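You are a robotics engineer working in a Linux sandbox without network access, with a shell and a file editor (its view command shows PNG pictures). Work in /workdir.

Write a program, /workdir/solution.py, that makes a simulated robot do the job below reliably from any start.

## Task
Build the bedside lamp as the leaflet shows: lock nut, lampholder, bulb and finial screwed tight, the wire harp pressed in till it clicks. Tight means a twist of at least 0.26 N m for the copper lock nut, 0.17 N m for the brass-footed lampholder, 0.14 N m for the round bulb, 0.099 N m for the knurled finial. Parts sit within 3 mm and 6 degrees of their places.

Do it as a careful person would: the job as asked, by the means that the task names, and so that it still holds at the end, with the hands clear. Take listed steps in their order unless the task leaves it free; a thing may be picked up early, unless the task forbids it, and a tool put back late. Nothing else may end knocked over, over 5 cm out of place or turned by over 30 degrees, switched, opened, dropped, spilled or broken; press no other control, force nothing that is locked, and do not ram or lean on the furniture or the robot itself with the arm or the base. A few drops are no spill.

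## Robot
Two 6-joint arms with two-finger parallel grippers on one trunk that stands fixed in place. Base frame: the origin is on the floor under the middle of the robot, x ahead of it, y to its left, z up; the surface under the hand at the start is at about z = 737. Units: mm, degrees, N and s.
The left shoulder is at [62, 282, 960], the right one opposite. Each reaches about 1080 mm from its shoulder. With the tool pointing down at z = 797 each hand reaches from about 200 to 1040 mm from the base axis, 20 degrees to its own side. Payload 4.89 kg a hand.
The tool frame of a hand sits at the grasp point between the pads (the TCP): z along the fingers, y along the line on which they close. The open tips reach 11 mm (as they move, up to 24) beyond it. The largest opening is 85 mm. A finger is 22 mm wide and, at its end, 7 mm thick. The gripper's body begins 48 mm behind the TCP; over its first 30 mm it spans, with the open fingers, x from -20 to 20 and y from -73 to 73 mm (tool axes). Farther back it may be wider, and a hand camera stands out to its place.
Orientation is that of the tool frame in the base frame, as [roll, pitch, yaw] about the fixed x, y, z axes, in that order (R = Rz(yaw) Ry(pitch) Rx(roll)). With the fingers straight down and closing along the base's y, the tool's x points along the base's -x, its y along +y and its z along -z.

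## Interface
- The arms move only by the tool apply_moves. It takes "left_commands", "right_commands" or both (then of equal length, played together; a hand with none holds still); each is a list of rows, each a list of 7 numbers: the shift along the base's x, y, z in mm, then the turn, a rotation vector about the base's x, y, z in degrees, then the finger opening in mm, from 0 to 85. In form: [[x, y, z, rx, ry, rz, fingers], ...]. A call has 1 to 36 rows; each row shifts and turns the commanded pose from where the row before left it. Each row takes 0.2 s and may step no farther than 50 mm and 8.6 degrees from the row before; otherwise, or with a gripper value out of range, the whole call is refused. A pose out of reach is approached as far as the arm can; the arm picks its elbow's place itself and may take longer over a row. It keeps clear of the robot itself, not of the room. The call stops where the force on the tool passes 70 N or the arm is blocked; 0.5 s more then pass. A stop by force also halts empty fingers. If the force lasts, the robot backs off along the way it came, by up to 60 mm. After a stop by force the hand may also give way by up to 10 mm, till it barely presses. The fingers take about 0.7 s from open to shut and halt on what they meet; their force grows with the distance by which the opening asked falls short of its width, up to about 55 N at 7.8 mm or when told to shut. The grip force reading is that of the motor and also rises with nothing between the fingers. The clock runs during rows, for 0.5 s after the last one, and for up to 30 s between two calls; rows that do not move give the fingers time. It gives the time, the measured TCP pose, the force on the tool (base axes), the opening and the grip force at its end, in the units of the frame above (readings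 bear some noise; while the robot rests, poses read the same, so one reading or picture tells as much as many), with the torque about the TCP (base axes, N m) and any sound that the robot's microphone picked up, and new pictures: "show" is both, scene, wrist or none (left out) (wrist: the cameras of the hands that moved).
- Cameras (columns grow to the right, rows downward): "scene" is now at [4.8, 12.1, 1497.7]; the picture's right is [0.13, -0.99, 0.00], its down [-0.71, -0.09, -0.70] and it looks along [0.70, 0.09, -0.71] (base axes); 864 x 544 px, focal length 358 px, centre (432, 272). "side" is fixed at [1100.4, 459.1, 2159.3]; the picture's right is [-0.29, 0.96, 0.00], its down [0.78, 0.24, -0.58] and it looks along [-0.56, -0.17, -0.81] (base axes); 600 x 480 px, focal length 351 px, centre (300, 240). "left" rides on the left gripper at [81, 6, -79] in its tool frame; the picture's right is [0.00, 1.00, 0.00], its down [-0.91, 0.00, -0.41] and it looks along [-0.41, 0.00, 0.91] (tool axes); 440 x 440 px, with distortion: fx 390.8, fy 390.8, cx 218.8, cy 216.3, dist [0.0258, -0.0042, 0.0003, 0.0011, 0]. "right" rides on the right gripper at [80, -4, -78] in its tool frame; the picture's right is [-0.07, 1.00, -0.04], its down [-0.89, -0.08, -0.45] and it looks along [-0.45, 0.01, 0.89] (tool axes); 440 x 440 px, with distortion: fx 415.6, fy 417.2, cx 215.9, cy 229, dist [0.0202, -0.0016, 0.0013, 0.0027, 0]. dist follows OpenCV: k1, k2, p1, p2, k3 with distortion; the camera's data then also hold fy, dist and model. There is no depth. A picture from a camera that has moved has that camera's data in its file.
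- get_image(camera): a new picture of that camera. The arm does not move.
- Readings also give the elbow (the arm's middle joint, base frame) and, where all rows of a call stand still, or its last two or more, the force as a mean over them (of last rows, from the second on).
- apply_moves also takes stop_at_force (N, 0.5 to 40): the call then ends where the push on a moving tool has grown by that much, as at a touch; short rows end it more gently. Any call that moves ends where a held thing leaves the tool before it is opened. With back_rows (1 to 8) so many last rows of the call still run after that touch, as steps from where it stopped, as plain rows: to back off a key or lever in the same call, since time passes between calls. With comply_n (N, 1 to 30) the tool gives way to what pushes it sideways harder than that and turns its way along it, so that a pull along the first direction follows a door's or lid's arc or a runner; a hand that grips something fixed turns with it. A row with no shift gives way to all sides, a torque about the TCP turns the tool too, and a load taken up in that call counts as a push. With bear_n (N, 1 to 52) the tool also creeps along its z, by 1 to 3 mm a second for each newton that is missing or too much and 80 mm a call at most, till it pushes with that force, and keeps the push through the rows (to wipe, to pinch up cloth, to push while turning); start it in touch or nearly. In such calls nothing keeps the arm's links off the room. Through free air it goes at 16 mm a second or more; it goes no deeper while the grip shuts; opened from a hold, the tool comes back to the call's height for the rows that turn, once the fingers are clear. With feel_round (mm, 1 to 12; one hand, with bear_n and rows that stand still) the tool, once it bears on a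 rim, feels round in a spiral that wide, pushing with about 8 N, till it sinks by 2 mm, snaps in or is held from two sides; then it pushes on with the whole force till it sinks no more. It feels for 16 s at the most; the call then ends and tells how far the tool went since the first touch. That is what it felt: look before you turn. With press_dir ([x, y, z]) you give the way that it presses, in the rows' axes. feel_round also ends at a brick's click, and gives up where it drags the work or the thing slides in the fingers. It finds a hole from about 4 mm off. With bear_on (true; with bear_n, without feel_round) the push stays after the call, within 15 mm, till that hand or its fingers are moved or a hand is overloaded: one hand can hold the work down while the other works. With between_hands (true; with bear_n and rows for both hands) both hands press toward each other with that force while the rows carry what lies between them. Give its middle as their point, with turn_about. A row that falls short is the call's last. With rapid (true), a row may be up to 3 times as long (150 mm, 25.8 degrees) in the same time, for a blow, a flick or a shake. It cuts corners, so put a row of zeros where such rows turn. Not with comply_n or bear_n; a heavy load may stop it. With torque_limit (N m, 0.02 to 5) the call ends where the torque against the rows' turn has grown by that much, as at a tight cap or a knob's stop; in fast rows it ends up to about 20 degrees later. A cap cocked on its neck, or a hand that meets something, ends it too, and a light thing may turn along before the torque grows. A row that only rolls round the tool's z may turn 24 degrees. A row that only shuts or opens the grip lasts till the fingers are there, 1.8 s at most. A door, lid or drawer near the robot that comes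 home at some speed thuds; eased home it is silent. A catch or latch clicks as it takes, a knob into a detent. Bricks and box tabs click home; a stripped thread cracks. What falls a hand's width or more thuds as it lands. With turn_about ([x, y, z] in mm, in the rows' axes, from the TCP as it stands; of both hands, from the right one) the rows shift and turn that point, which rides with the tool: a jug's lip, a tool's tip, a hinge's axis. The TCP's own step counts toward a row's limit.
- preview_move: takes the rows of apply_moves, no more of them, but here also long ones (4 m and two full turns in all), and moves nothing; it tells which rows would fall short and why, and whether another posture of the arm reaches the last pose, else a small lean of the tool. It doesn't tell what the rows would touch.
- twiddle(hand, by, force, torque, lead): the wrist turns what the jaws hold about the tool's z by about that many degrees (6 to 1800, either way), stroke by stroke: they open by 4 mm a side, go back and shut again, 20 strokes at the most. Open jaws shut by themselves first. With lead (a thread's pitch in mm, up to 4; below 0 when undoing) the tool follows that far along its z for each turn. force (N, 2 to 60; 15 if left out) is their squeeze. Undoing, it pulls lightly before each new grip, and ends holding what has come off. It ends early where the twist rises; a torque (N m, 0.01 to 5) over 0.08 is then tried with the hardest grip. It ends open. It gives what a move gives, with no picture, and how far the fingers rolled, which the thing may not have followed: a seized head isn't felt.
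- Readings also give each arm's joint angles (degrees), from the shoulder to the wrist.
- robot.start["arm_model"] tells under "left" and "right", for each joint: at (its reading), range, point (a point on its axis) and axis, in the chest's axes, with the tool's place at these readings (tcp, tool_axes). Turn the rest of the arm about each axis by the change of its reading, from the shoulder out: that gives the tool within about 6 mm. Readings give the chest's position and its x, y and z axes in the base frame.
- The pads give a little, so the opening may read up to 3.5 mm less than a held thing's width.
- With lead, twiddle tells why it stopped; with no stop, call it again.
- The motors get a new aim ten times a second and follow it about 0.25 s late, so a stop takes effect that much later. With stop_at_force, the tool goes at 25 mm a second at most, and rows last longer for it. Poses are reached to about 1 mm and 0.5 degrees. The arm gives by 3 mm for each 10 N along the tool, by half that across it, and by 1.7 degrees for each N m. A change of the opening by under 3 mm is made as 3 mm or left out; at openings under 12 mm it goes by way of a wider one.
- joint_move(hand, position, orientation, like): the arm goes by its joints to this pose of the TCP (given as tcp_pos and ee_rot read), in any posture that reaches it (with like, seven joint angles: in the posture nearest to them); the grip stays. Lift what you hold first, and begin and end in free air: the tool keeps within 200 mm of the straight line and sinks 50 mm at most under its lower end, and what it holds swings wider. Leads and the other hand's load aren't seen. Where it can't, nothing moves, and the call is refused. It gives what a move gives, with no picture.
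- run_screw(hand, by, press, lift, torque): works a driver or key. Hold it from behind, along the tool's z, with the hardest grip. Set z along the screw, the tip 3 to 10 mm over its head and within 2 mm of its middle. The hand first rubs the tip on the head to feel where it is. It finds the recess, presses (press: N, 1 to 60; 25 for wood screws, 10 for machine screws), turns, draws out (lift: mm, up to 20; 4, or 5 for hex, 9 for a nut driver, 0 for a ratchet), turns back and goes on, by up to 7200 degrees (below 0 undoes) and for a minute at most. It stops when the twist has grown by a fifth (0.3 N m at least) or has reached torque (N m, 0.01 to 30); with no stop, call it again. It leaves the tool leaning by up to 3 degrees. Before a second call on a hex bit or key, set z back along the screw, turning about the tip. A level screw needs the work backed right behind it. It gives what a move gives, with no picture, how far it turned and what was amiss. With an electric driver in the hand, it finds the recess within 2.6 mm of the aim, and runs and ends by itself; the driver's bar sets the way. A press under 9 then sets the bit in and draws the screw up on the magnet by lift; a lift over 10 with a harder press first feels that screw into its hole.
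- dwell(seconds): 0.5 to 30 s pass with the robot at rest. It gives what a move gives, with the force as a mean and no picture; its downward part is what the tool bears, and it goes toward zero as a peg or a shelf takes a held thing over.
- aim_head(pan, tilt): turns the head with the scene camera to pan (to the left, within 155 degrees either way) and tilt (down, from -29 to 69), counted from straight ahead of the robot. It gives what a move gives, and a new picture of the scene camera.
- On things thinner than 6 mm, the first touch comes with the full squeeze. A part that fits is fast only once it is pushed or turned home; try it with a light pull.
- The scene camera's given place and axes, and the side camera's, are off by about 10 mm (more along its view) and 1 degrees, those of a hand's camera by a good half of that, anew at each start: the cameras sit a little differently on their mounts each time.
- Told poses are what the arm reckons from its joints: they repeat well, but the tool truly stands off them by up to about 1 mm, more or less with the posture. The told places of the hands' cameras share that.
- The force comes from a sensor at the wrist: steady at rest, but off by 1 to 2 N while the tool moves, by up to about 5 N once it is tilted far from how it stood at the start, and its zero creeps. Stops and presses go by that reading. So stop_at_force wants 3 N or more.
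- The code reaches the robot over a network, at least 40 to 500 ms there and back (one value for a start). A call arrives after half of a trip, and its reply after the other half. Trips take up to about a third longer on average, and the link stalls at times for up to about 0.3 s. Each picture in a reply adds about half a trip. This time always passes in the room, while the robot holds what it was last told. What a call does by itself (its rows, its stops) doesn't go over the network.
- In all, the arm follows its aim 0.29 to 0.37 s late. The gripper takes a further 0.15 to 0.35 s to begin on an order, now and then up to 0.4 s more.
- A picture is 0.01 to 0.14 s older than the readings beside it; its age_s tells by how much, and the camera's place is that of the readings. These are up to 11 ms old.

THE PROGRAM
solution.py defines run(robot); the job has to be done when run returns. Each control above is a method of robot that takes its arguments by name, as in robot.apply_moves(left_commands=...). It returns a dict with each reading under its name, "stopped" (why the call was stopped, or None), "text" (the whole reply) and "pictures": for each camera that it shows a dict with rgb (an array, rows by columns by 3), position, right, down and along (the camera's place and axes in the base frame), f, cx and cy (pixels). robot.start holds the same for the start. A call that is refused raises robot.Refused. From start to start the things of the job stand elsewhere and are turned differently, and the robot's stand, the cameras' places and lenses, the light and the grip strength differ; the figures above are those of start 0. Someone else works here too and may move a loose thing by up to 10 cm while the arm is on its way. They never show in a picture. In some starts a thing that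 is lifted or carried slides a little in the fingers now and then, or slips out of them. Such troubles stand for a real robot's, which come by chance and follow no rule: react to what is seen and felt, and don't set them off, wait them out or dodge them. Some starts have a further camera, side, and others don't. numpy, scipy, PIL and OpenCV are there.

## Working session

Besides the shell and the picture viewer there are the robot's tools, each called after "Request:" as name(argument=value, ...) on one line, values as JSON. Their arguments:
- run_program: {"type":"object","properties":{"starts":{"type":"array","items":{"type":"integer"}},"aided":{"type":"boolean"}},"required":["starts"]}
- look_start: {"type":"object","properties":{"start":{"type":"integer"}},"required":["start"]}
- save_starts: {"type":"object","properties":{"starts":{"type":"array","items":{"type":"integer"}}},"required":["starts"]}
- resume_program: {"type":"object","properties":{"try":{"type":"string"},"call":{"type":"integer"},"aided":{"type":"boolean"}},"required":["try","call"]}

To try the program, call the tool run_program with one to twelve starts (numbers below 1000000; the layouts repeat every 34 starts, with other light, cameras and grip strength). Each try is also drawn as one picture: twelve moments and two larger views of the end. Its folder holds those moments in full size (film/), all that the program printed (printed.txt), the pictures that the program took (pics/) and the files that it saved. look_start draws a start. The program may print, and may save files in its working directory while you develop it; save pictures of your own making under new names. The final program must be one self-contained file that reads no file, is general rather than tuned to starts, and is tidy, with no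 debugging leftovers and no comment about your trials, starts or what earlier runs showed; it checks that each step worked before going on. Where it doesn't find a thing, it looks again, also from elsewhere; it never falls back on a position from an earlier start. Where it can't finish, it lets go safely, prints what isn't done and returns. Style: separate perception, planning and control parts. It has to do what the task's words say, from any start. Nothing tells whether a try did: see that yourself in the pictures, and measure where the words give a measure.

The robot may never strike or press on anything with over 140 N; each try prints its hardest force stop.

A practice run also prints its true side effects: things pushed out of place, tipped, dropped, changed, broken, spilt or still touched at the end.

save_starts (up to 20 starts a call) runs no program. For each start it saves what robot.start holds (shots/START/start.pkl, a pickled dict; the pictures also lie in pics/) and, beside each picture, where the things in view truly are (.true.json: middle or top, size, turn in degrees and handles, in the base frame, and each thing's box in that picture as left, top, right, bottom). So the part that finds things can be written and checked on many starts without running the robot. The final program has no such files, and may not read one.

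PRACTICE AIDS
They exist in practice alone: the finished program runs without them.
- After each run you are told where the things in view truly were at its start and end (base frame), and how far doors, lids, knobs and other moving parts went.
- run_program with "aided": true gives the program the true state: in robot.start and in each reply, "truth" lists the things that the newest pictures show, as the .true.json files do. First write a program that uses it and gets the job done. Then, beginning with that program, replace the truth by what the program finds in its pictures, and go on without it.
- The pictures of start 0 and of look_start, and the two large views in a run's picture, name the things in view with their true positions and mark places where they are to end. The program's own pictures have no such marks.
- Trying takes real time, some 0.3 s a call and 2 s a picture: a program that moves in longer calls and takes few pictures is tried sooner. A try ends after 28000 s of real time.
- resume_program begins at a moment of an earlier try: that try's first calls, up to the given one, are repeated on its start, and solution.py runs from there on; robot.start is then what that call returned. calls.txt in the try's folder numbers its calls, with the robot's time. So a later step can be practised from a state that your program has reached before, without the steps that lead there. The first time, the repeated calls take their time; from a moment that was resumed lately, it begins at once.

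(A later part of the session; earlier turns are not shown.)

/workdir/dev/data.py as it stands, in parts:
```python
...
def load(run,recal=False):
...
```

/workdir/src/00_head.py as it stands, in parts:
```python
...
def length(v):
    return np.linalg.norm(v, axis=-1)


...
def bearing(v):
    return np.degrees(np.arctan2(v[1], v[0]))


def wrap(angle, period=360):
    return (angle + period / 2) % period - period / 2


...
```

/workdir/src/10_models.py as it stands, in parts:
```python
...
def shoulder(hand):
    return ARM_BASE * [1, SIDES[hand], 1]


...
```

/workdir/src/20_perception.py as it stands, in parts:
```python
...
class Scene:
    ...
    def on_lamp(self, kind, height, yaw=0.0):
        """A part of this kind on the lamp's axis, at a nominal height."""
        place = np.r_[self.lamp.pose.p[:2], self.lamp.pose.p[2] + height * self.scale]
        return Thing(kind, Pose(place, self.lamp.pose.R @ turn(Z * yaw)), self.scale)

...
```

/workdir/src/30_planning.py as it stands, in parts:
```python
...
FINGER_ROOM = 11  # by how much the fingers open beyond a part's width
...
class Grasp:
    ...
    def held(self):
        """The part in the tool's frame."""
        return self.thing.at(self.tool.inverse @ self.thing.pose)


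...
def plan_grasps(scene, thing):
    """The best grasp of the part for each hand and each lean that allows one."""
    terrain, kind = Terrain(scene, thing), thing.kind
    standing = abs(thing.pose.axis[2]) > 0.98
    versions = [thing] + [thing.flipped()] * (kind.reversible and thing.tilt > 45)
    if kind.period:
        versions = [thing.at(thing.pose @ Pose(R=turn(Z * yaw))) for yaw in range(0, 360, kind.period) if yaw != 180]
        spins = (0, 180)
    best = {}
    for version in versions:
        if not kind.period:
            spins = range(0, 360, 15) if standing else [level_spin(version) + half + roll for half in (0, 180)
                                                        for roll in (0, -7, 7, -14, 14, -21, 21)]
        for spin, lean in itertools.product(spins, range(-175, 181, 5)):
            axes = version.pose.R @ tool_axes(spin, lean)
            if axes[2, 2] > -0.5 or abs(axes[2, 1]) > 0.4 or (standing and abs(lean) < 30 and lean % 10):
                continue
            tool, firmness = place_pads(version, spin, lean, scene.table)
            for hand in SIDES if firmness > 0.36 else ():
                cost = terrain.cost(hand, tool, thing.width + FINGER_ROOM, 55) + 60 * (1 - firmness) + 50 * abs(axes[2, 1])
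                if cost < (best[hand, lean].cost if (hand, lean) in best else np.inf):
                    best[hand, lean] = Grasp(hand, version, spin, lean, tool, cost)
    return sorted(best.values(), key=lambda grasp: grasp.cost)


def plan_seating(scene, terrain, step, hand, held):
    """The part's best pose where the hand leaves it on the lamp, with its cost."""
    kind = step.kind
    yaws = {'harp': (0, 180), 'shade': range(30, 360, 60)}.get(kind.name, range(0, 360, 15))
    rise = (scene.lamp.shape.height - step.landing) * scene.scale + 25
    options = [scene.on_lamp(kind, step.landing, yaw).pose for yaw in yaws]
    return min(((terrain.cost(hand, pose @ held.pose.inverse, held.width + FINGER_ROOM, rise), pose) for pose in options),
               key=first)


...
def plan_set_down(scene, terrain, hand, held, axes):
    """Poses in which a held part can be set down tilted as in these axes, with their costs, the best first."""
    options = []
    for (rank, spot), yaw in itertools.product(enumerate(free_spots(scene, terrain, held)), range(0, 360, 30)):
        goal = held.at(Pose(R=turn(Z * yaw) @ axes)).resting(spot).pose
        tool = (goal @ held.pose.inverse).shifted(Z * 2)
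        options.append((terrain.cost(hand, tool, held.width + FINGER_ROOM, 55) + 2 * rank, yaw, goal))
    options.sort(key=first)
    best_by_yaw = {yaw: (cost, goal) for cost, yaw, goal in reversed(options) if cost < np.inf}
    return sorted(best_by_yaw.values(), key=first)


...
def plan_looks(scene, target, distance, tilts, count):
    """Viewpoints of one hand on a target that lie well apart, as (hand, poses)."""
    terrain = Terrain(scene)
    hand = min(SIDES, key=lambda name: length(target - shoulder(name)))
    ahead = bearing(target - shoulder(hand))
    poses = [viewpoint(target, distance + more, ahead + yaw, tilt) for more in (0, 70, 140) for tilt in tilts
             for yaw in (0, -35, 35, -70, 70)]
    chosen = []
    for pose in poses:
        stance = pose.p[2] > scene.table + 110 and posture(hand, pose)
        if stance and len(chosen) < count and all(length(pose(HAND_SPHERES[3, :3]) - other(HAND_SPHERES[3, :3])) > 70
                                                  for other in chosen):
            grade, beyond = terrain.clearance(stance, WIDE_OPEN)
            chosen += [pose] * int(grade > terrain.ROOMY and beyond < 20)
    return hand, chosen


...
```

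```bash
cd /workdir && cat dev/data.py dev/t4.py dev/t5.py dev/t6.py dev/exp_survey.py
```

```text
import sys,glob,pickle,os,time,numpy as np,cv2
sys.path.insert(0,'/workdir/dev')
np.set_printoptions(suppress=True,precision=2,linewidth=170)
from mont import mont
_src=''.join(open(f).read() for f in sorted(glob.glob('/workdir/src/*.py')))
open(f'/tmp/built{os.getpid()}.py','w').write(_src);os.replace(f'/tmp/built{os.getpid()}.py','/workdir/dev/built.py')
from built import *
import built
NAMES={'round lamp foot':'foot','brass foot cup':'cup','maple barrel':'barrel','brass ring':'ring','glazed ball':'ball','walnut cone':'cone','black neck sleeve':'sleeve','harp saddle':'saddle','linen shade':'shade','copper lock nut':'nut','brass-footed lampholder':'lampholder','round bulb':'bulb','wire harp':'harp','knurled finial':'finial'}
RUNS=[f'runs/015_start{i}' for i in range(1,5)]+[f'runs/016_start{i}' for i in range(5,17)]
def mkview(l,cams):
    h=l['cam'];S=l['state']
    v=View(l['pic'],cams[h],Pose(S[h+'_tcp_pos'],Rotation.from_euler('xyz',S[h+'_ee_rot'],degrees=True).as_matrix()),S[h+'_grip_width']);v.l=l;return v
def load(run,recal=False):
    L=[l for l in pickle.load(open(run+'/log.pkl','rb')) if l['cam'] in('left','right')]
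    if '005' in run: L=L[9:]
    cams={h:Camera() for h in('left','right')}
    f=run+'/cal.pkl'
    if recal or not os.path.exists(f):
        V=[mkview(l,cams) for l in L];C={}
        for h in cams:
            pts=calibrate(cams[h],[v for v in V if v.camera is cams[h]]);C[h]=(cams[h].mount.p,cams[h].mount.R,pts)
        pickle.dump(C,open(f,'wb'))
    C=pickle.load(open(f,'rb'))
    for h in cams: cams[h].mount=Pose(*C[h][:2]);cams[h].spots=C[h][2]
    V=[mkview(l,cams) for l in L]
    for h in cams: balance(cams[h],[v for v in V if v.camera is cams[h] and v.l['tag']!='leaflet'])
    T={}
    for l in L:
        for t in l['truth']:
            if t['name'] in NAMES: T[NAMES[t['name']],tuple(t['centre']) if 'ring' in t['name'] else 0]=t
    return V,[(k[0],t) for k,t in T.items()],cams
def overlay(view,things,centre=None,N=400,covers=(),gain=1.5,half=None):
    th=things[0];px,d=view.project((th.middle if centre is None else centre)[None]);half=(half or th.reach*1.15)*view.focal[0]/d[0];z=N/2/half
    M=np.array([[-z,0,N/2+z*px[0,0]],[0,-z,N/2+z*px[0,1]]])
    im=cv2.warpAffine(view.rgb,M,(N,N),flags=cv2.INTER_CUBIC);im=np.clip(255*(im/255.)**(1/gain),0,255).astype('u1')
    for t in things:
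        for p in Outline(t,view,covers).pixels@M[:,:2].T+M[:,2]:
            u,v=int(round(p[0])),int(round(p[1]))
            if 0<u<N-1 and 0<v<N-1: im[v-1:v+1,u-1:u+1]=(255,0,255)
    return im
def from_truth(n,t,scale,V,yaws=None):
    "fit starting at the true place"
    k=KINDS[n];best=None;S=Sight(V)
    if yaws is None: yaws=range(0,360,20) if t['tilt']>20 else range(0,120,10) if n=='shade' else [t['yaw']]
    for yaw in yaws:
        R=turn(Z*yaw)@turn(Y*(t['tilt'] if t['tilt']>20 else 0));th=Thing(k,Pose(t['centre']-R@k.shape.middle*scale,R),scale)
        e=S.evidence(th);sc=np.average(e[:,1],weights=e[:,0])
        if best is None or sc>best[0]:best=(sc,th)
    return best[1]
from data import *
from multiprocessing import Pool
cv2.setNumThreads(1)
def one(run):
    V,T,cams=load(run);G=[Thing(KINDS[n],Pose(p,R),s) for n,p,R,s in pickle.load(open(run+'/gt.pkl','rb'))]
    out=f'{run[14:]:2}';t0=time.time();sc=Scene();sc.leaflet=find_leaflet(np.vstack([c.spots for c in cams.values()]),737)
    S=Search(V,[sc.leaflet]);f=S.find(KINDS['foot'],sc,(0,),Freedom((15,15,10),scale=.04))[0][1];sc.table,sc.scale=f.pose.p[2],f.scale;S.claim(f);got=[f]
    s0=G[0].scale;z0=np.mean([t['centre'][2]-KINDS[n].shape.middle[2]*s0 for n,t in T if t['tilt']==0 and n!='harp']);o2=f'{run[14:]:2} dz {sc.table-z0:.1f} ds {(sc.scale/s0-1)*100:.1f}'
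    for n in 'shade block harp cup barrel ball cone nut ring ring holder bulb saddle sleeve finial'.split():
        k=KINDS[n];F=[harp_in(got[-1],S.sight)] if n=='harp' else S.find(k,sc,k.rests)
        gs=[g for g in G if g.kind is k];ok=lambda t:any(length(t.middle-g.middle)<4 and angle_between(t.pose.axis,g.pose.axis)<15 for g in gs)
        good=max([s for s,t in F if ok(t)],default=0);bad=max([s for s,t in F if not ok(t)],default=0)
        out+=f" {n[:4]} {good*100:2.0f}/{bad*100:2.0f}{'!' if good<bad*1.2 else ' '}";S.claim(F[0][1]);got.append(F[0][1])
    up=[t for t in got if t.kind.name in 'foot cup barrel ball cone nut ring sleeve shade'.split()]
    for h,c in cams.items():
        W=[v for v in V if v.camera is c];m0=c.mount.p;z,s=adjust(c,W,up,got);E=[]
        for t in up:
            if len(Sight(W).evidence(t))>2:
                m=Sight(W).fit(Thing(t.kind,t.pose,s).resting(np.r_[t.middle[:2],z]),Freedom((3,3,0))).middle;E.append(min((m-u['centre'] for n,u in T),key=length)[:2])
        o2+=f' | {h} dm {(c.mount.p-m0).round(1)} dz {z-z0:.1f} ds {(s/s0-1)*100:.1f} err {np.mean(E,0).round(1)}'
    lf=[t for v in V for t in v.l['truth'] if t['name']=='leaflet' and abs(t['centre'][1]-100)<250]
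    return out+f' {time.time()-t0:.0f}s',o2+f" leaf {sc.leaflet.pose.inverse(lf[0]['centre']).round()} {sc.leaflet.shape.points[:,0].max():.0f} {lf[0]['size']}"
R=Pool(2).map(one,RUNS);print('\n'.join(r[0] for r in R));print('\n'.join(r[1] for r in R))
from data import *
ims=[]
for a in sys.argv[1:]:
    i,n=a.split(':');run=RUNS[int(i)-1]
    V,T,cams=load(run);G=[Thing(KINDS[n],Pose(p,R),s) for n,p,R,s in pickle.load(open(run+'/gt.pkl','rb'))]
    foot=[g for g in G if g.kind.name=='foot'][0];k=KINDS[n];g=[g for g in G if g.kind is k][0]
    sc=Scene();sc.leaflet=find_leaflet(np.vstack([c.spots for c in cams.values()]),737);sc.table,sc.scale=foot.pose.p[2],foot.scale
    Q=Search(V,[sc.leaflet]+[t for t in G if t is not g]);S=Q.sight
    F=Q.find(k,sc,k.rests)
    print(a,'gt',round(S.score(g),2),[(round(float(s),2),int(length(t.middle-g.middle)),int(angle_between(t.pose.axis,g.pose.axis))) for s,t in F[:5]],[o.kind.name for o in S.others if overlap(g,o)])
    Gs=sorted([(round(float(m),2),int(length(t.middle-g.middle))) for v in Q.scanners for m,t in v.guesses(k,sc,k.rests)])[::-1]
    print('   ',Gs[:4],[(j,x) for j,x in enumerate(Gs) if x[1]<10][:3])
    vs=sorted([v for v in V if v.frames(g)],key=lambda v:-Outline(g,v).weights.sum());b=min((t for s,t in F),key=lambda t:length(t.middle-g.middle)//30)
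    ims+=[overlay(vs[0],[g],N=300,half=g.reach*1.6)]+[overlay(v,[b],centre=g.middle,N=300,half=g.reach*1.6) for v in vs[:2]]
mont(ims,6,300)
# offline planning over all layouts from the true start states
from data import *
import json
from multiprocessing import Pool
cv2.setNumThreads(1)
def scene_of(s):
    seen={};rng=np.random.default_rng(s)
    for f in glob.glob(f'shots/{s%34}/pics/*.true.json'):
        for t in json.load(open(f))['things']: seen[(t['name'],tuple(t['centre']))]=t
    T=[(NAMES[t['name']],t) for t in seen.values() if t['name'] in NAMES];f=dict(T)['foot'];sc=Scene(f['foot_top_z'][0]);sc.scale=(f['size'][0]+f['size'][2])/314
    for n,t in T:
        k=KINDS[n];R=turn(Z*(t['yaw'] if t['tilt']<20 else rng.uniform(0,360)))@turn(X*t['tilt']*(t['tilt']>20));th=Thing(k,Pose(t['centre']-R@k.shape.middle*sc.scale,R),sc.scale)
        th=th.resting(np.r_[th.middle[:2],sc.table+4*(n=='harp')])
        if n=='foot': sc.lamp=th
        else: sc.loose.append(th)
        if n=='harp': sc.block=Thing(KINDS['block'],Pose(th.place([30.5,0,-4]),R),sc.scale)
    b=sc.block;up=unit(b.pose.R@[0,.58,.81]);o=b.pose([-200,115,0])
    sc.leaflet=find_leaflet(o+rng.uniform(-190,190,(300,1))*b.pose.R[:,0]+rng.uniform(20,280,(300,1))*up,sc.table)
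    sc.area=cv2.convexHull(np.vstack([t.footprint for t in sc.things(sc.leaflet)]));return sc
def one(s):
    sc=scene_of(s);out=f'{s:2}';t0=time.time()
    def route(h,a,b,w,load,*wo):
        o='left' if h=='right' else 'right';return '' if plan_route(Terrain(sc,*wo),h,a,b,w,load,posture(o,parking(o)).spheres) else 'NOROUTE'
    for i,st in enumerate(STEPS):
        if i<=7 and reach_of(sc.lamp.pose.p)[0]>WORKING_REACH:
            p=plan_site(sc,0 if i<7 else 70)
            if p: sc.lamp=sc.lamp.at(Pose(p[0]));out+=f' [{p[0][0]:.0f},{p[0][1]:.0f},{p[1]:.0f}]'
            elif i==7: out+=' NOSITE'
        c=[t for t in sc.loose if t.kind is st.kind]
        if not c: sc.lamp=sc.lamp_with(st.kind,st.seat);continue
        th=c[0];out+=' '+st.kind.name[:2];R=None
        for k in range(4):
            p=plan_part(sc,st,th)
            if not p: out+=f'FAIL{th.middle[:2].round()}';break
            g,goal=p;out+=f'{g.hand[0].upper()}{g.lean}'+(f'({g.cost:.0f})' if g.cost>100 else '')+route(g.hand,parking(g.hand),g.tool,th.width+11,None)
            if goal is None:
                P=plan_seating(sc,Terrain(sc,th),st,g.hand,g.held)[1];R=P.R;out+=route(g.hand,g.tool,P@g.held.pose.inverse,th.width,g.held,th);break
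            out+='>'+route(g.hand,g.tool,goal@g.held.pose.inverse,th.width,g.held,th);new=th.at(goal)
            if 5<new.tilt<30:new=new.at(Pose(goal.p)).resting(np.r_[goal.p[:2],sc.table])
            sc.swap(th,new);th=new
        sc.swap(th,None);sc.lamp=sc.lamp_with(st.kind,st.seat,R)
    return out+f' {time.time()-t0:.0f}s'
if __name__=='__main__':
    for r in Pool(2).imap(one,eval(sys.argv[1])):print(r)

import pickle,time
MIRROR = {'left': np.eye(3), 'right': np.diag([1.0, -1.0, 1.0])}
class Arm:
    def __init__(s,robot,name,st): s.robot,s.name,s.st=robot,name,st
    @property
    def pose(s):
        L=s.st['L']; return Pose(L[s.name+'_tcp_pos'],Rotation.from_euler('xyz',L[s.name+'_ee_rot'],degrees=True).as_matrix())
    def go(s,pose,spin=None):
        leg=Leg(s.pose,pose,spin); n=int(np.ceil(leg.steps(45,8.3)))
        w=np.r_[0,.5,np.ones(max(n-1,0)),.5,0]; P=[leg.at(t) for t in np.cumsum(w)/w.sum()]
        a=np.array([[*(b.p-a.p),*turn_vector(b.R@a.R.T)] for a,b in zip(P,P[1:])])
        a=np.diff(np.r_[np.zeros((1,6)),np.round(np.cumsum(a,0),1)],axis=0); rows=np.round(np.c_[a,np.full(len(a),85)],1).tolist()
        for i in range(0,len(rows),36): s.st['L']=s.robot.apply_moves(**{s.name+'_commands':rows[i:i+36]})
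        e=length(s.pose.p-pose.p)
        if e>1.5 or s.st['L']['stopped']: print('OFF',s.name,pose.p,e,s.st['L']['text'][:200])
def run(robot):
    t0=time.time();st={'L':robot.start};A={h:Arm(robot,h,st) for h in MIRROR};log=[]
    def pic(h,tag):
        r=robot.get_image(camera=h);log.append(dict(tag=tag,cam=h,pic=r['pictures'][h],state={k:v for k,v in st['L'].items() if k not in('pictures','text')},truth=r.get('truth')))
    A['left'].go(Pose((500,480,1080),tool_axes(0)))
    for h,V in(('right',[(665,30,20,-9),(690,-110,-10,-10),(690,-260,10,-10),(820,-260,10,0),(790,-110,-10,0),(740,20,15,5),(780,-150,45,25),(700,100,0,30),(730,60,-30,15)]),
               ('left',[(690,430,-10,-10),(690,280,10,-10),(690,130,-20,-10),(810,150,-15,0),(830,280,10,0),(840,430,-20,0),(800,440,-45,25),(730,180,0,30),(760,0,35,20)])):
        for i,(x,y,yaw,tilt) in enumerate(V):
            A[h].go(Pose((x,y,1050 if i<6 else 1030),tool_axes(yaw,tilt)));pic(h,'survey' if i<6 else 'leaflet')
        if h=='right':A[h].go(Pose((500,-420,1080),tool_axes(0)))
    pickle.dump(log,open('log.pkl','wb'));robot.aim_head(pan=120,tilt=-20)
```

```bash
cd /workdir && sed -i 's/\[thing.flipped()\] \* (kind.reversible and thing.tilt > 45)/([thing.flipped()] if kind.reversible and thing.tilt > 45 else [])/' src/30_planning.py && export OMP_NUM_THREADS=1 && time timeout 550 python3 dev/t6.py "range(8)"
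```

```text
 0 [750,116,0] cuL45 baR45 riL40 baR50 riL35 coL45 slL10 saR10 nuL10 laL-45 buR85 haR0>L0 shL0 fiR-85>L0 21s
 1 cuR-10>NOROUTER40 baR40 riR20>L40 baR50 riR35 coR-40 slL0 saR0 nuL0 laL60 buR-90>L-25 haR10 shL0 fiR-85>R0 22s
 2 [778,182,0] cuR40 baL40 riL-50 baR50 riR30 coL0 slL20 saL10 nuL0 laL-100>L-55 buL40 haR20>L0 shL0 fiR-85>L-10 20s
 3 [743,103,0] cuL40 baL45 riR45 baR-50 riL35 coL-40 saL0 nuR30 laL-80 buR25 haR0>L0 shL0 fiR-85>L0 19s
 4 cuR20>R40 baR40 [722,185,0] riR-50 baR50 riR40 coR35 slL10 saL0 nuL0 laR80 buR30 haR30>L0 shL0 fiR-85>R30 20s
 5 cuL40 baR40 [719,54,0] riR40 baR50 riL40 coR45 slR10 saR0 nuL20 laR-50 buL-25 haR30>L0 shL0 fiFAIL[962. -31.] 17s
 6 cuR40 baL40 riL-50 baL50 [732,-76,0] riR40 coL35 slL10 saR-10 nuR0 laL70 buR-80(118)NOROUTE haR10 shL10 fiL-85>L10 18s
 7 [726,113,0] cuL40 baR40 riL40 baR50 riL30 coR45 slL0 saR30 nuL0 laL70 buL35 haL55>L0 shL0 fiR-105NOROUTE>NOROUTER-85>L0 22s
real	1m26.088s
user	2m42.008s
sys	0m0.245s
```

View /workdir/start0/pics/000_scene.png

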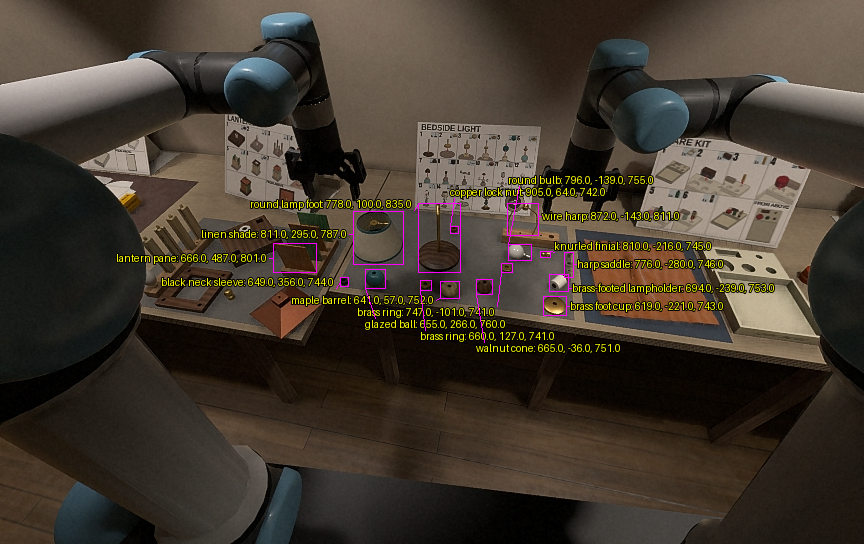

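```bash
cd /workdir && python3 - <<'E'
import re
p='src/30_planning.py';s=open(p).read()
s=s.replace('''    options = [scene.on_lamp(kind, step.landing, yaw).pose for yaw in yaws]
    return min(((terrain.cost(hand, pose @ held.pose.inverse, held.width + FINGER_ROOM, rise), pose) for pose in options),
               key=first)
''','''    options = []
    for pose in (scene.on_lamp(kind, step.landing, yaw).pose for yaw in yaws):
        cost = terrain.cost(hand, pose @ held.pose.inverse, held.width + FINGER_ROOM, rise)
        if kind.name == 'saddle':
            cost += 0.5 * abs(wrap(bearing(pose.R[:, 0]) - saddle_heading(scene), 180))
        options.append((cost, pose))
    return min(options, key=first)
''')
s=s.replace('''def plan_seating(scene''','''def nearer_hand(point):
    return min(SIDES, key=lambda hand: length(point - shoulder(hand)))


def saddle_heading(scene):
    """The heading of the saddle at which the hand that brings the harp can lean in the harp's plane."""
    return bearing(scene.lamp.pose.p - shoulder(nearer_hand(scene.block.middle)) * [1, 0.7, 1])


def plan_seating(scene''')
s=s.replace("hand = min(SIDES, key=lambda name: length(target - shoulder(name)))","hand = nearer_hand(target)")
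open(p,'w').write(s)
E
export OMP_NUM_THREADS=1 && time timeout 570 python3 dev/t6.py "range(34)"
```

```text
 0 [750,116,0] cuL45 baR45 riL40 baR50 riL35 coL45 slL10 saR10 nuL10 laL-45 buR85 haR0>L0 shL0 fiR-85>L0 20s
 1 cuR-10>NOROUTER40 baR40 riR20>L40 baR50 riR35 coR-40 slL0 saR0 nuL0 laL60 buR-90>L-25 haR10 shL0 fiR-85>R0 23s
 2 [778,182,0] cuR40 baL40 riL-50 baR50 riR30 coL0 slL20 saL10 nuL0 laL-100>L-55 buL40 haR20>L0 shL0 fiR-85>L-10 20s
 3 [743,103,0] cuL40 baL45 riR45 baR-50 riL35 coL-40 saL0 nuR30 laL-80 buR25 haR0>L0 shL0 fiR-85>L0 18s
 4 cuR20>R40 baR40 [722,185,0] riR-50 baR50 riR40 coR35 slL10 saL0 nuL0 laR80 buR30 haR30>L0 shL0 fiR-85>R30 19s
 5 cuL40 baR40 [719,54,0] riR40 baR50 riL40 coR45 slR10 saR0 nuL20 laR-50 buL-25 haR30>L0 shL0 fiFAIL[962. -31.] 17s
 6 cuR40 baL40 riL-50 baL50 [732,-76,0] riR40 coL35 slL10 saR-10 nuR0 laL70 buR-80(118)NOROUTE haR10 shL10 fiL-85>L10 18s
 7 [726,113,0] cuL40 baR40 riL40 baR50 riL30 coR45 slL0 saR30 nuL0 laL70 buL35 haL55>L0 shL0 fiR-105NOROUTE>NOROUTER-85>L0 22s
 8 cuR40 baR45 riL40 baL40 riL35 coL45 slR30 [688,-119,46] saFAIL[771. -55.] nuL35 laL50 buL55 haR10 shL45 fiR-85>L10 17s
 9 cuR40 baL45 [731,-130,0] riL-50 baL30 riR30 coL35 slR-10 saFAIL[ 955. -163.] nuL10 laR-60 buR35 haR0 shL20 fiL-80>L10 16s
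10 cuL40 baR40 riL-35 baR50 riL40 coR20 slL0 [683,194,32] saL0 nuL0 laL55 buL110>R40 haL55>L0 shL0 fiR-85>R20 20s
11 cuR45 [742,99,0] baL40 riR40 baR50 riR10>R35 coFAIL[1059. -239.] slL0 saL-35 nuR0 laFAIL[960. -86.] buR75 haR20>L10 shL0 fiR-85>R10 19s
12 [717,51,0] cuR45 baL40 riR-50 baL-35 riR30 coR0 slL0 saR0 nuR0 laL75 buR80 haL55>L0 shL0 fiFAIL[ 755. -191.] 30s
13 cuL40 [745,98,0] baL40 riL-50 baL35 riR30 coFAIL[957. -98.] slL0 saL0 nuL0 laL-55 buL40 haR10>L0 shL0 17s
14 [753,146,0] cuL40 baR40 riR45 baL50 riL45 coR40 slL0 saR-50(120) nuR30 laR-50 buR35 haR50>L0 shL0 fiFAIL[968.  41.] 18s
15 [701,-33,0] cuL-55 baL40 riR-30 baR50 riL35 coL40 slL20 saR0 nuL0 laR85 buR-70 haR10 shL0 fiFAIL[631.  18.] 17s
16 [764,170,0] cuR45 baL40 riR45 baR50 riL-35 coL45 slL0 saL0 nuR20 laR70 buR40 haL10 shL0 fiFAIL[765.  79.] 17s
17 [752,116,0] cuR45 baL40 riL-50 baR50 riL40 coL0 slL10 saL0 nuL0 laL65 buL65 haR-40>L0 shL0 fiFAIL[947. -17.] 18s
18 cuR40 baR40 riL-50 [710,73,0] baL-35 riR30 coR35 saR0 nuL20 laR65 buL-40 haL55>L0 shL0 fiFAIL[773.   5.] 17s
19 cuR40 [708,80,0] baL40 riR40 baR50 riL-30 coL0 slL10 saR0 nuR0 laR55 buL65 haR10 shL0 fiR135>R-85>L0 19s
20 cuR40 [756,126,0] baL40 riL40 baR50 riL35 coFAIL[1052. -154.] slL45 saR10 nuL0 laR75 buFAIL[ 903. -112.] haR-55>L0 shL0 fiR135>R-85>L10 17s
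21 cuL40 baL40 riL-50 baR50 riL40 coL40 [682,161,0] slL20 saL0 nuL20 laL-65 buL-45 haL10 shL0 fiR100>R-85>L10 19s
22 [731,152,0] cuL40 baL40 riL35 baR50 riR45 coL45 slR10 saL0 nuFAIL[1046. -112.] laL75 buL90>L30 haR20>L0 shL0 fiR-85>L10 20s
23 cuL40 [660,213,0] baFAIL[972.  -1.] riL40 baR50 riR45 coL40 slL0 saR10 nuL0 laL-80 buR-45 haL50>L0 shL0 fiR120>R-85>R20 20s
24 cuR40 baR40 riL40 baR50 riL-30 coR-35 slL0 saL0 nuL0 laL80 buR45 haR30>L0 shL10 fiR100>R-85>L0 20s
25 [728,91,0] cuL40 baR45 riR-50 baR50 riL40 coL0 slL0 saR0 nuL0 laR40 buR65 haR10 shL10 fiR-85>R10 18s
26 cuR45 [759,153,0] baL40 riL40 baR50 riL35 coL45 slR10 saL0 nuL0 laR65 buR80 haR20>L0 shL45 fiR-85>L0 20s
27 cuR40 baR40 riL-40 baR50 riR40 [717,123,0] coL35 slL0 saR0 nuL20 laL-70 buR55 haL55>L10 shL0 fiL-85>L0 21s
28 cuL40 baL40 riL40 baR50 riL45 [639,233,0] coL-45 slR10 saR0 nuL10 laL-55 buFAIL[984.  31.] haL-20 shL0 fiR-85>R20 18s
29 cuR45 baR40 [729,69,0] riR-50(109) baR50 riR-40 coL45 slL-10 saR0 nuL20 laL60 buFAIL[ 850. -197.] haR10>L0 shL0 fiR-85>R10 19s
30 cuL40 [733,92,0] baL40 riL-30 baR50 riR30 coL35 slL30 saR-10 nuL0 laL70 buR40 haL55>L0 shL0 fiR115>L-85>L10 29s
31 cuR40 baFAIL[992.  71.] riL-30 baL-50 riL-35 coL40 slL10 [646,268,13] saL0 nuL10 laL-55 buL30 haL-20 shL0 fiR-85>R20 18s
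32 cuL40 baR40 riL35 baR50 riR40 [716,43,0] coL45 slR35 saFAIL[945. -82.] nuR0 laL70 buR35 haR10 shL0 fiFAIL[806. -28.] 15s
33 [754,124,0] cuR40 baR40 riL-50 baR50 riFAIL[ 955. -116.] coL35 slL0 saFAIL[ 894. -271.] nuL0 laL55 buL-25 haR10>L0 shL0 fiR-85>R20 17s
real	5m40.241s
user	11m6.163s
sys	0m0.929s
```

```bash
cd /workdir && grep -n "saddle_heading\|nearer_hand" src/30_planning.py && cat dev/mont.py && cat dev/lay.py && python3 - <<'E'
import sys;sys.path.insert(0,'dev')
import cv2,json,glob,numpy as np
from mont import mont
ims=[]
for s in (11,20,22,23,28,31):
    im=cv2.imread(f'shots/{s}/pics/000_scene.png')[...,::-1]
    J=json.load(open(f'shots/{s}/pics/000_scene.true.json'))['things']
    h=[t for t in J if t['name']=='wire harp'][0]
    b=h.get('box') or h.get('bbox');u,v=int((b[0]+b[2])/2),int(b[3])
    c=im[max(v-110,0):v+70,max(u-150,0):u+90]
    c=cv2.resize(c,(640,480),interpolation=cv2.INTER_CUBIC);c=np.clip(255*(c/255.)**.7,0,255).astype('u1')
    cv2.putText(c,str(s),(10,30),0,1,(255,255,0),2);ims.append(c)
M=np.vstack([np.hstack(ims[:3]),np.hstack(ims[3:])]);cv2.imwrite('dev/v.png',M[...,::-1])
E
```

```text
213:def nearer_hand(point):
217:def saddle_heading(scene):
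219:    return bearing(scene.lamp.pose.p - shoulder(nearer_hand(scene.block.middle)) * [1, 0.7, 1])
231:            cost += 0.5 * abs(wrap(bearing(pose.R[:, 0]) - saddle_heading(scene), 180))
358:    hand = nearer_hand(target)
import sys,glob
from PIL import Image,ImageDraw
def mont(files,cols=4,w=440,out='dev/v.png',rot=False,crop=None):
    ims=[]
    for f in files:
        im=Image.open(f).convert('RGB') if isinstance(f,str) else Image.fromarray(f)
        if crop: im=im.crop(crop)
        if rot: im=im.rotate(180)
        im=im.resize((w,int(im.height*w/im.width)),Image.LANCZOS)
        if isinstance(f,str): ImageDraw.Draw(im).text((3,3),f.split('/')[-1],fill=(0,255,0))
        ims.append(im)
    h=max(i.height for i in ims)
    W=Image.new('RGB',(w*min(cols,len(ims)),h*((len(ims)+cols-1)//cols)))
    for i,im in enumerate(ims): W.paste(im,(i%cols*w,i//cols*h))
    W.save(out)
if __name__=='__main__':
    mont(sys.argv[3:],int(sys.argv[1]),abs(int(sys.argv[2])),rot=int(sys.argv[2])<0)
import json,glob,collections,numpy as np,cv2
im=np.full((800,1400,3),255,np.uint8);mind=[]
col={'round lamp foot':(120,60,0),'linen shade':(0,160,160),'lantern pane':(0,200,0),'leaflet':(0,0,0),'round bulb':(255,0,255),'brass-footed lampholder':(255,0,0),'knurled finial':(220,180,0)}
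for s in range(34):
    seen={}
    for f in glob.glob(f'shots/{s}/pics/*.true.json'):
        for t in json.load(open(f))['things']: seen[(t['name'],tuple(t['centre']))]=t
    L=list(seen.values());H=[t for t in L if t['name']=='wire harp'][0]
    a=np.radians(H['yaw']+90);R=np.array([[np.cos(a),np.sin(a)],[-np.sin(a),np.cos(a)]])
    for t in L:
        p=R@(np.array(t['centre'][:2])-H['centre'][:2]);u,v=int(900-p[1]),int(300-p[0])
        cv2.circle(im,(u,v),5 if t['name'] in col else 2,col.get(t['name'],(0,0,255)),-1)
        if t['name'] in('leaflet',): print(s,p.round(),t.get('size'),t['yaw']-H['yaw'],t['tilt'],t['foot_top_z'])
    P=[t for t in L if 'size' in t and t['name'] not in('lantern pane','leaflet','copper roof','wire harp')]
    mind.append(min((round(np.linalg.norm(np.subtract(a['centre'][:2],b['centre'][:2]))-a['size'][1]/2-b['size'][1]/2),a['name'][-5:],b['name'][-5:]) for a in P for b in P if a is not b))
print(sorted(mind)[:12])
for x in range(-400,301,100): cv2.line(im,(0,300-x),(1400,300-x),(200,200,200));cv2.putText(im,str(x),(0,300-x),0,.5,(0,0,0))
for y in range(-400,801,100): cv2.line(im,(900-y,0),(900-y,800),(200,200,200));cv2.putText(im,str(y),(900-y,790),0,.5,(0,0,0))
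from PIL import Image
import pickle
W=Image.new('RGB',(1400,1160));W.paste(Image.fromarray(im),(0,0))
for i,s in enumerate(range(24,38)):
    W.paste(Image.open(f'shots/{s}/pics/000_scene.png').crop((330,90,560,230)).resize((200,180),Image.LANCZOS),(i%7*200,800+i//7*180))
W.save('dev/v.png')
```

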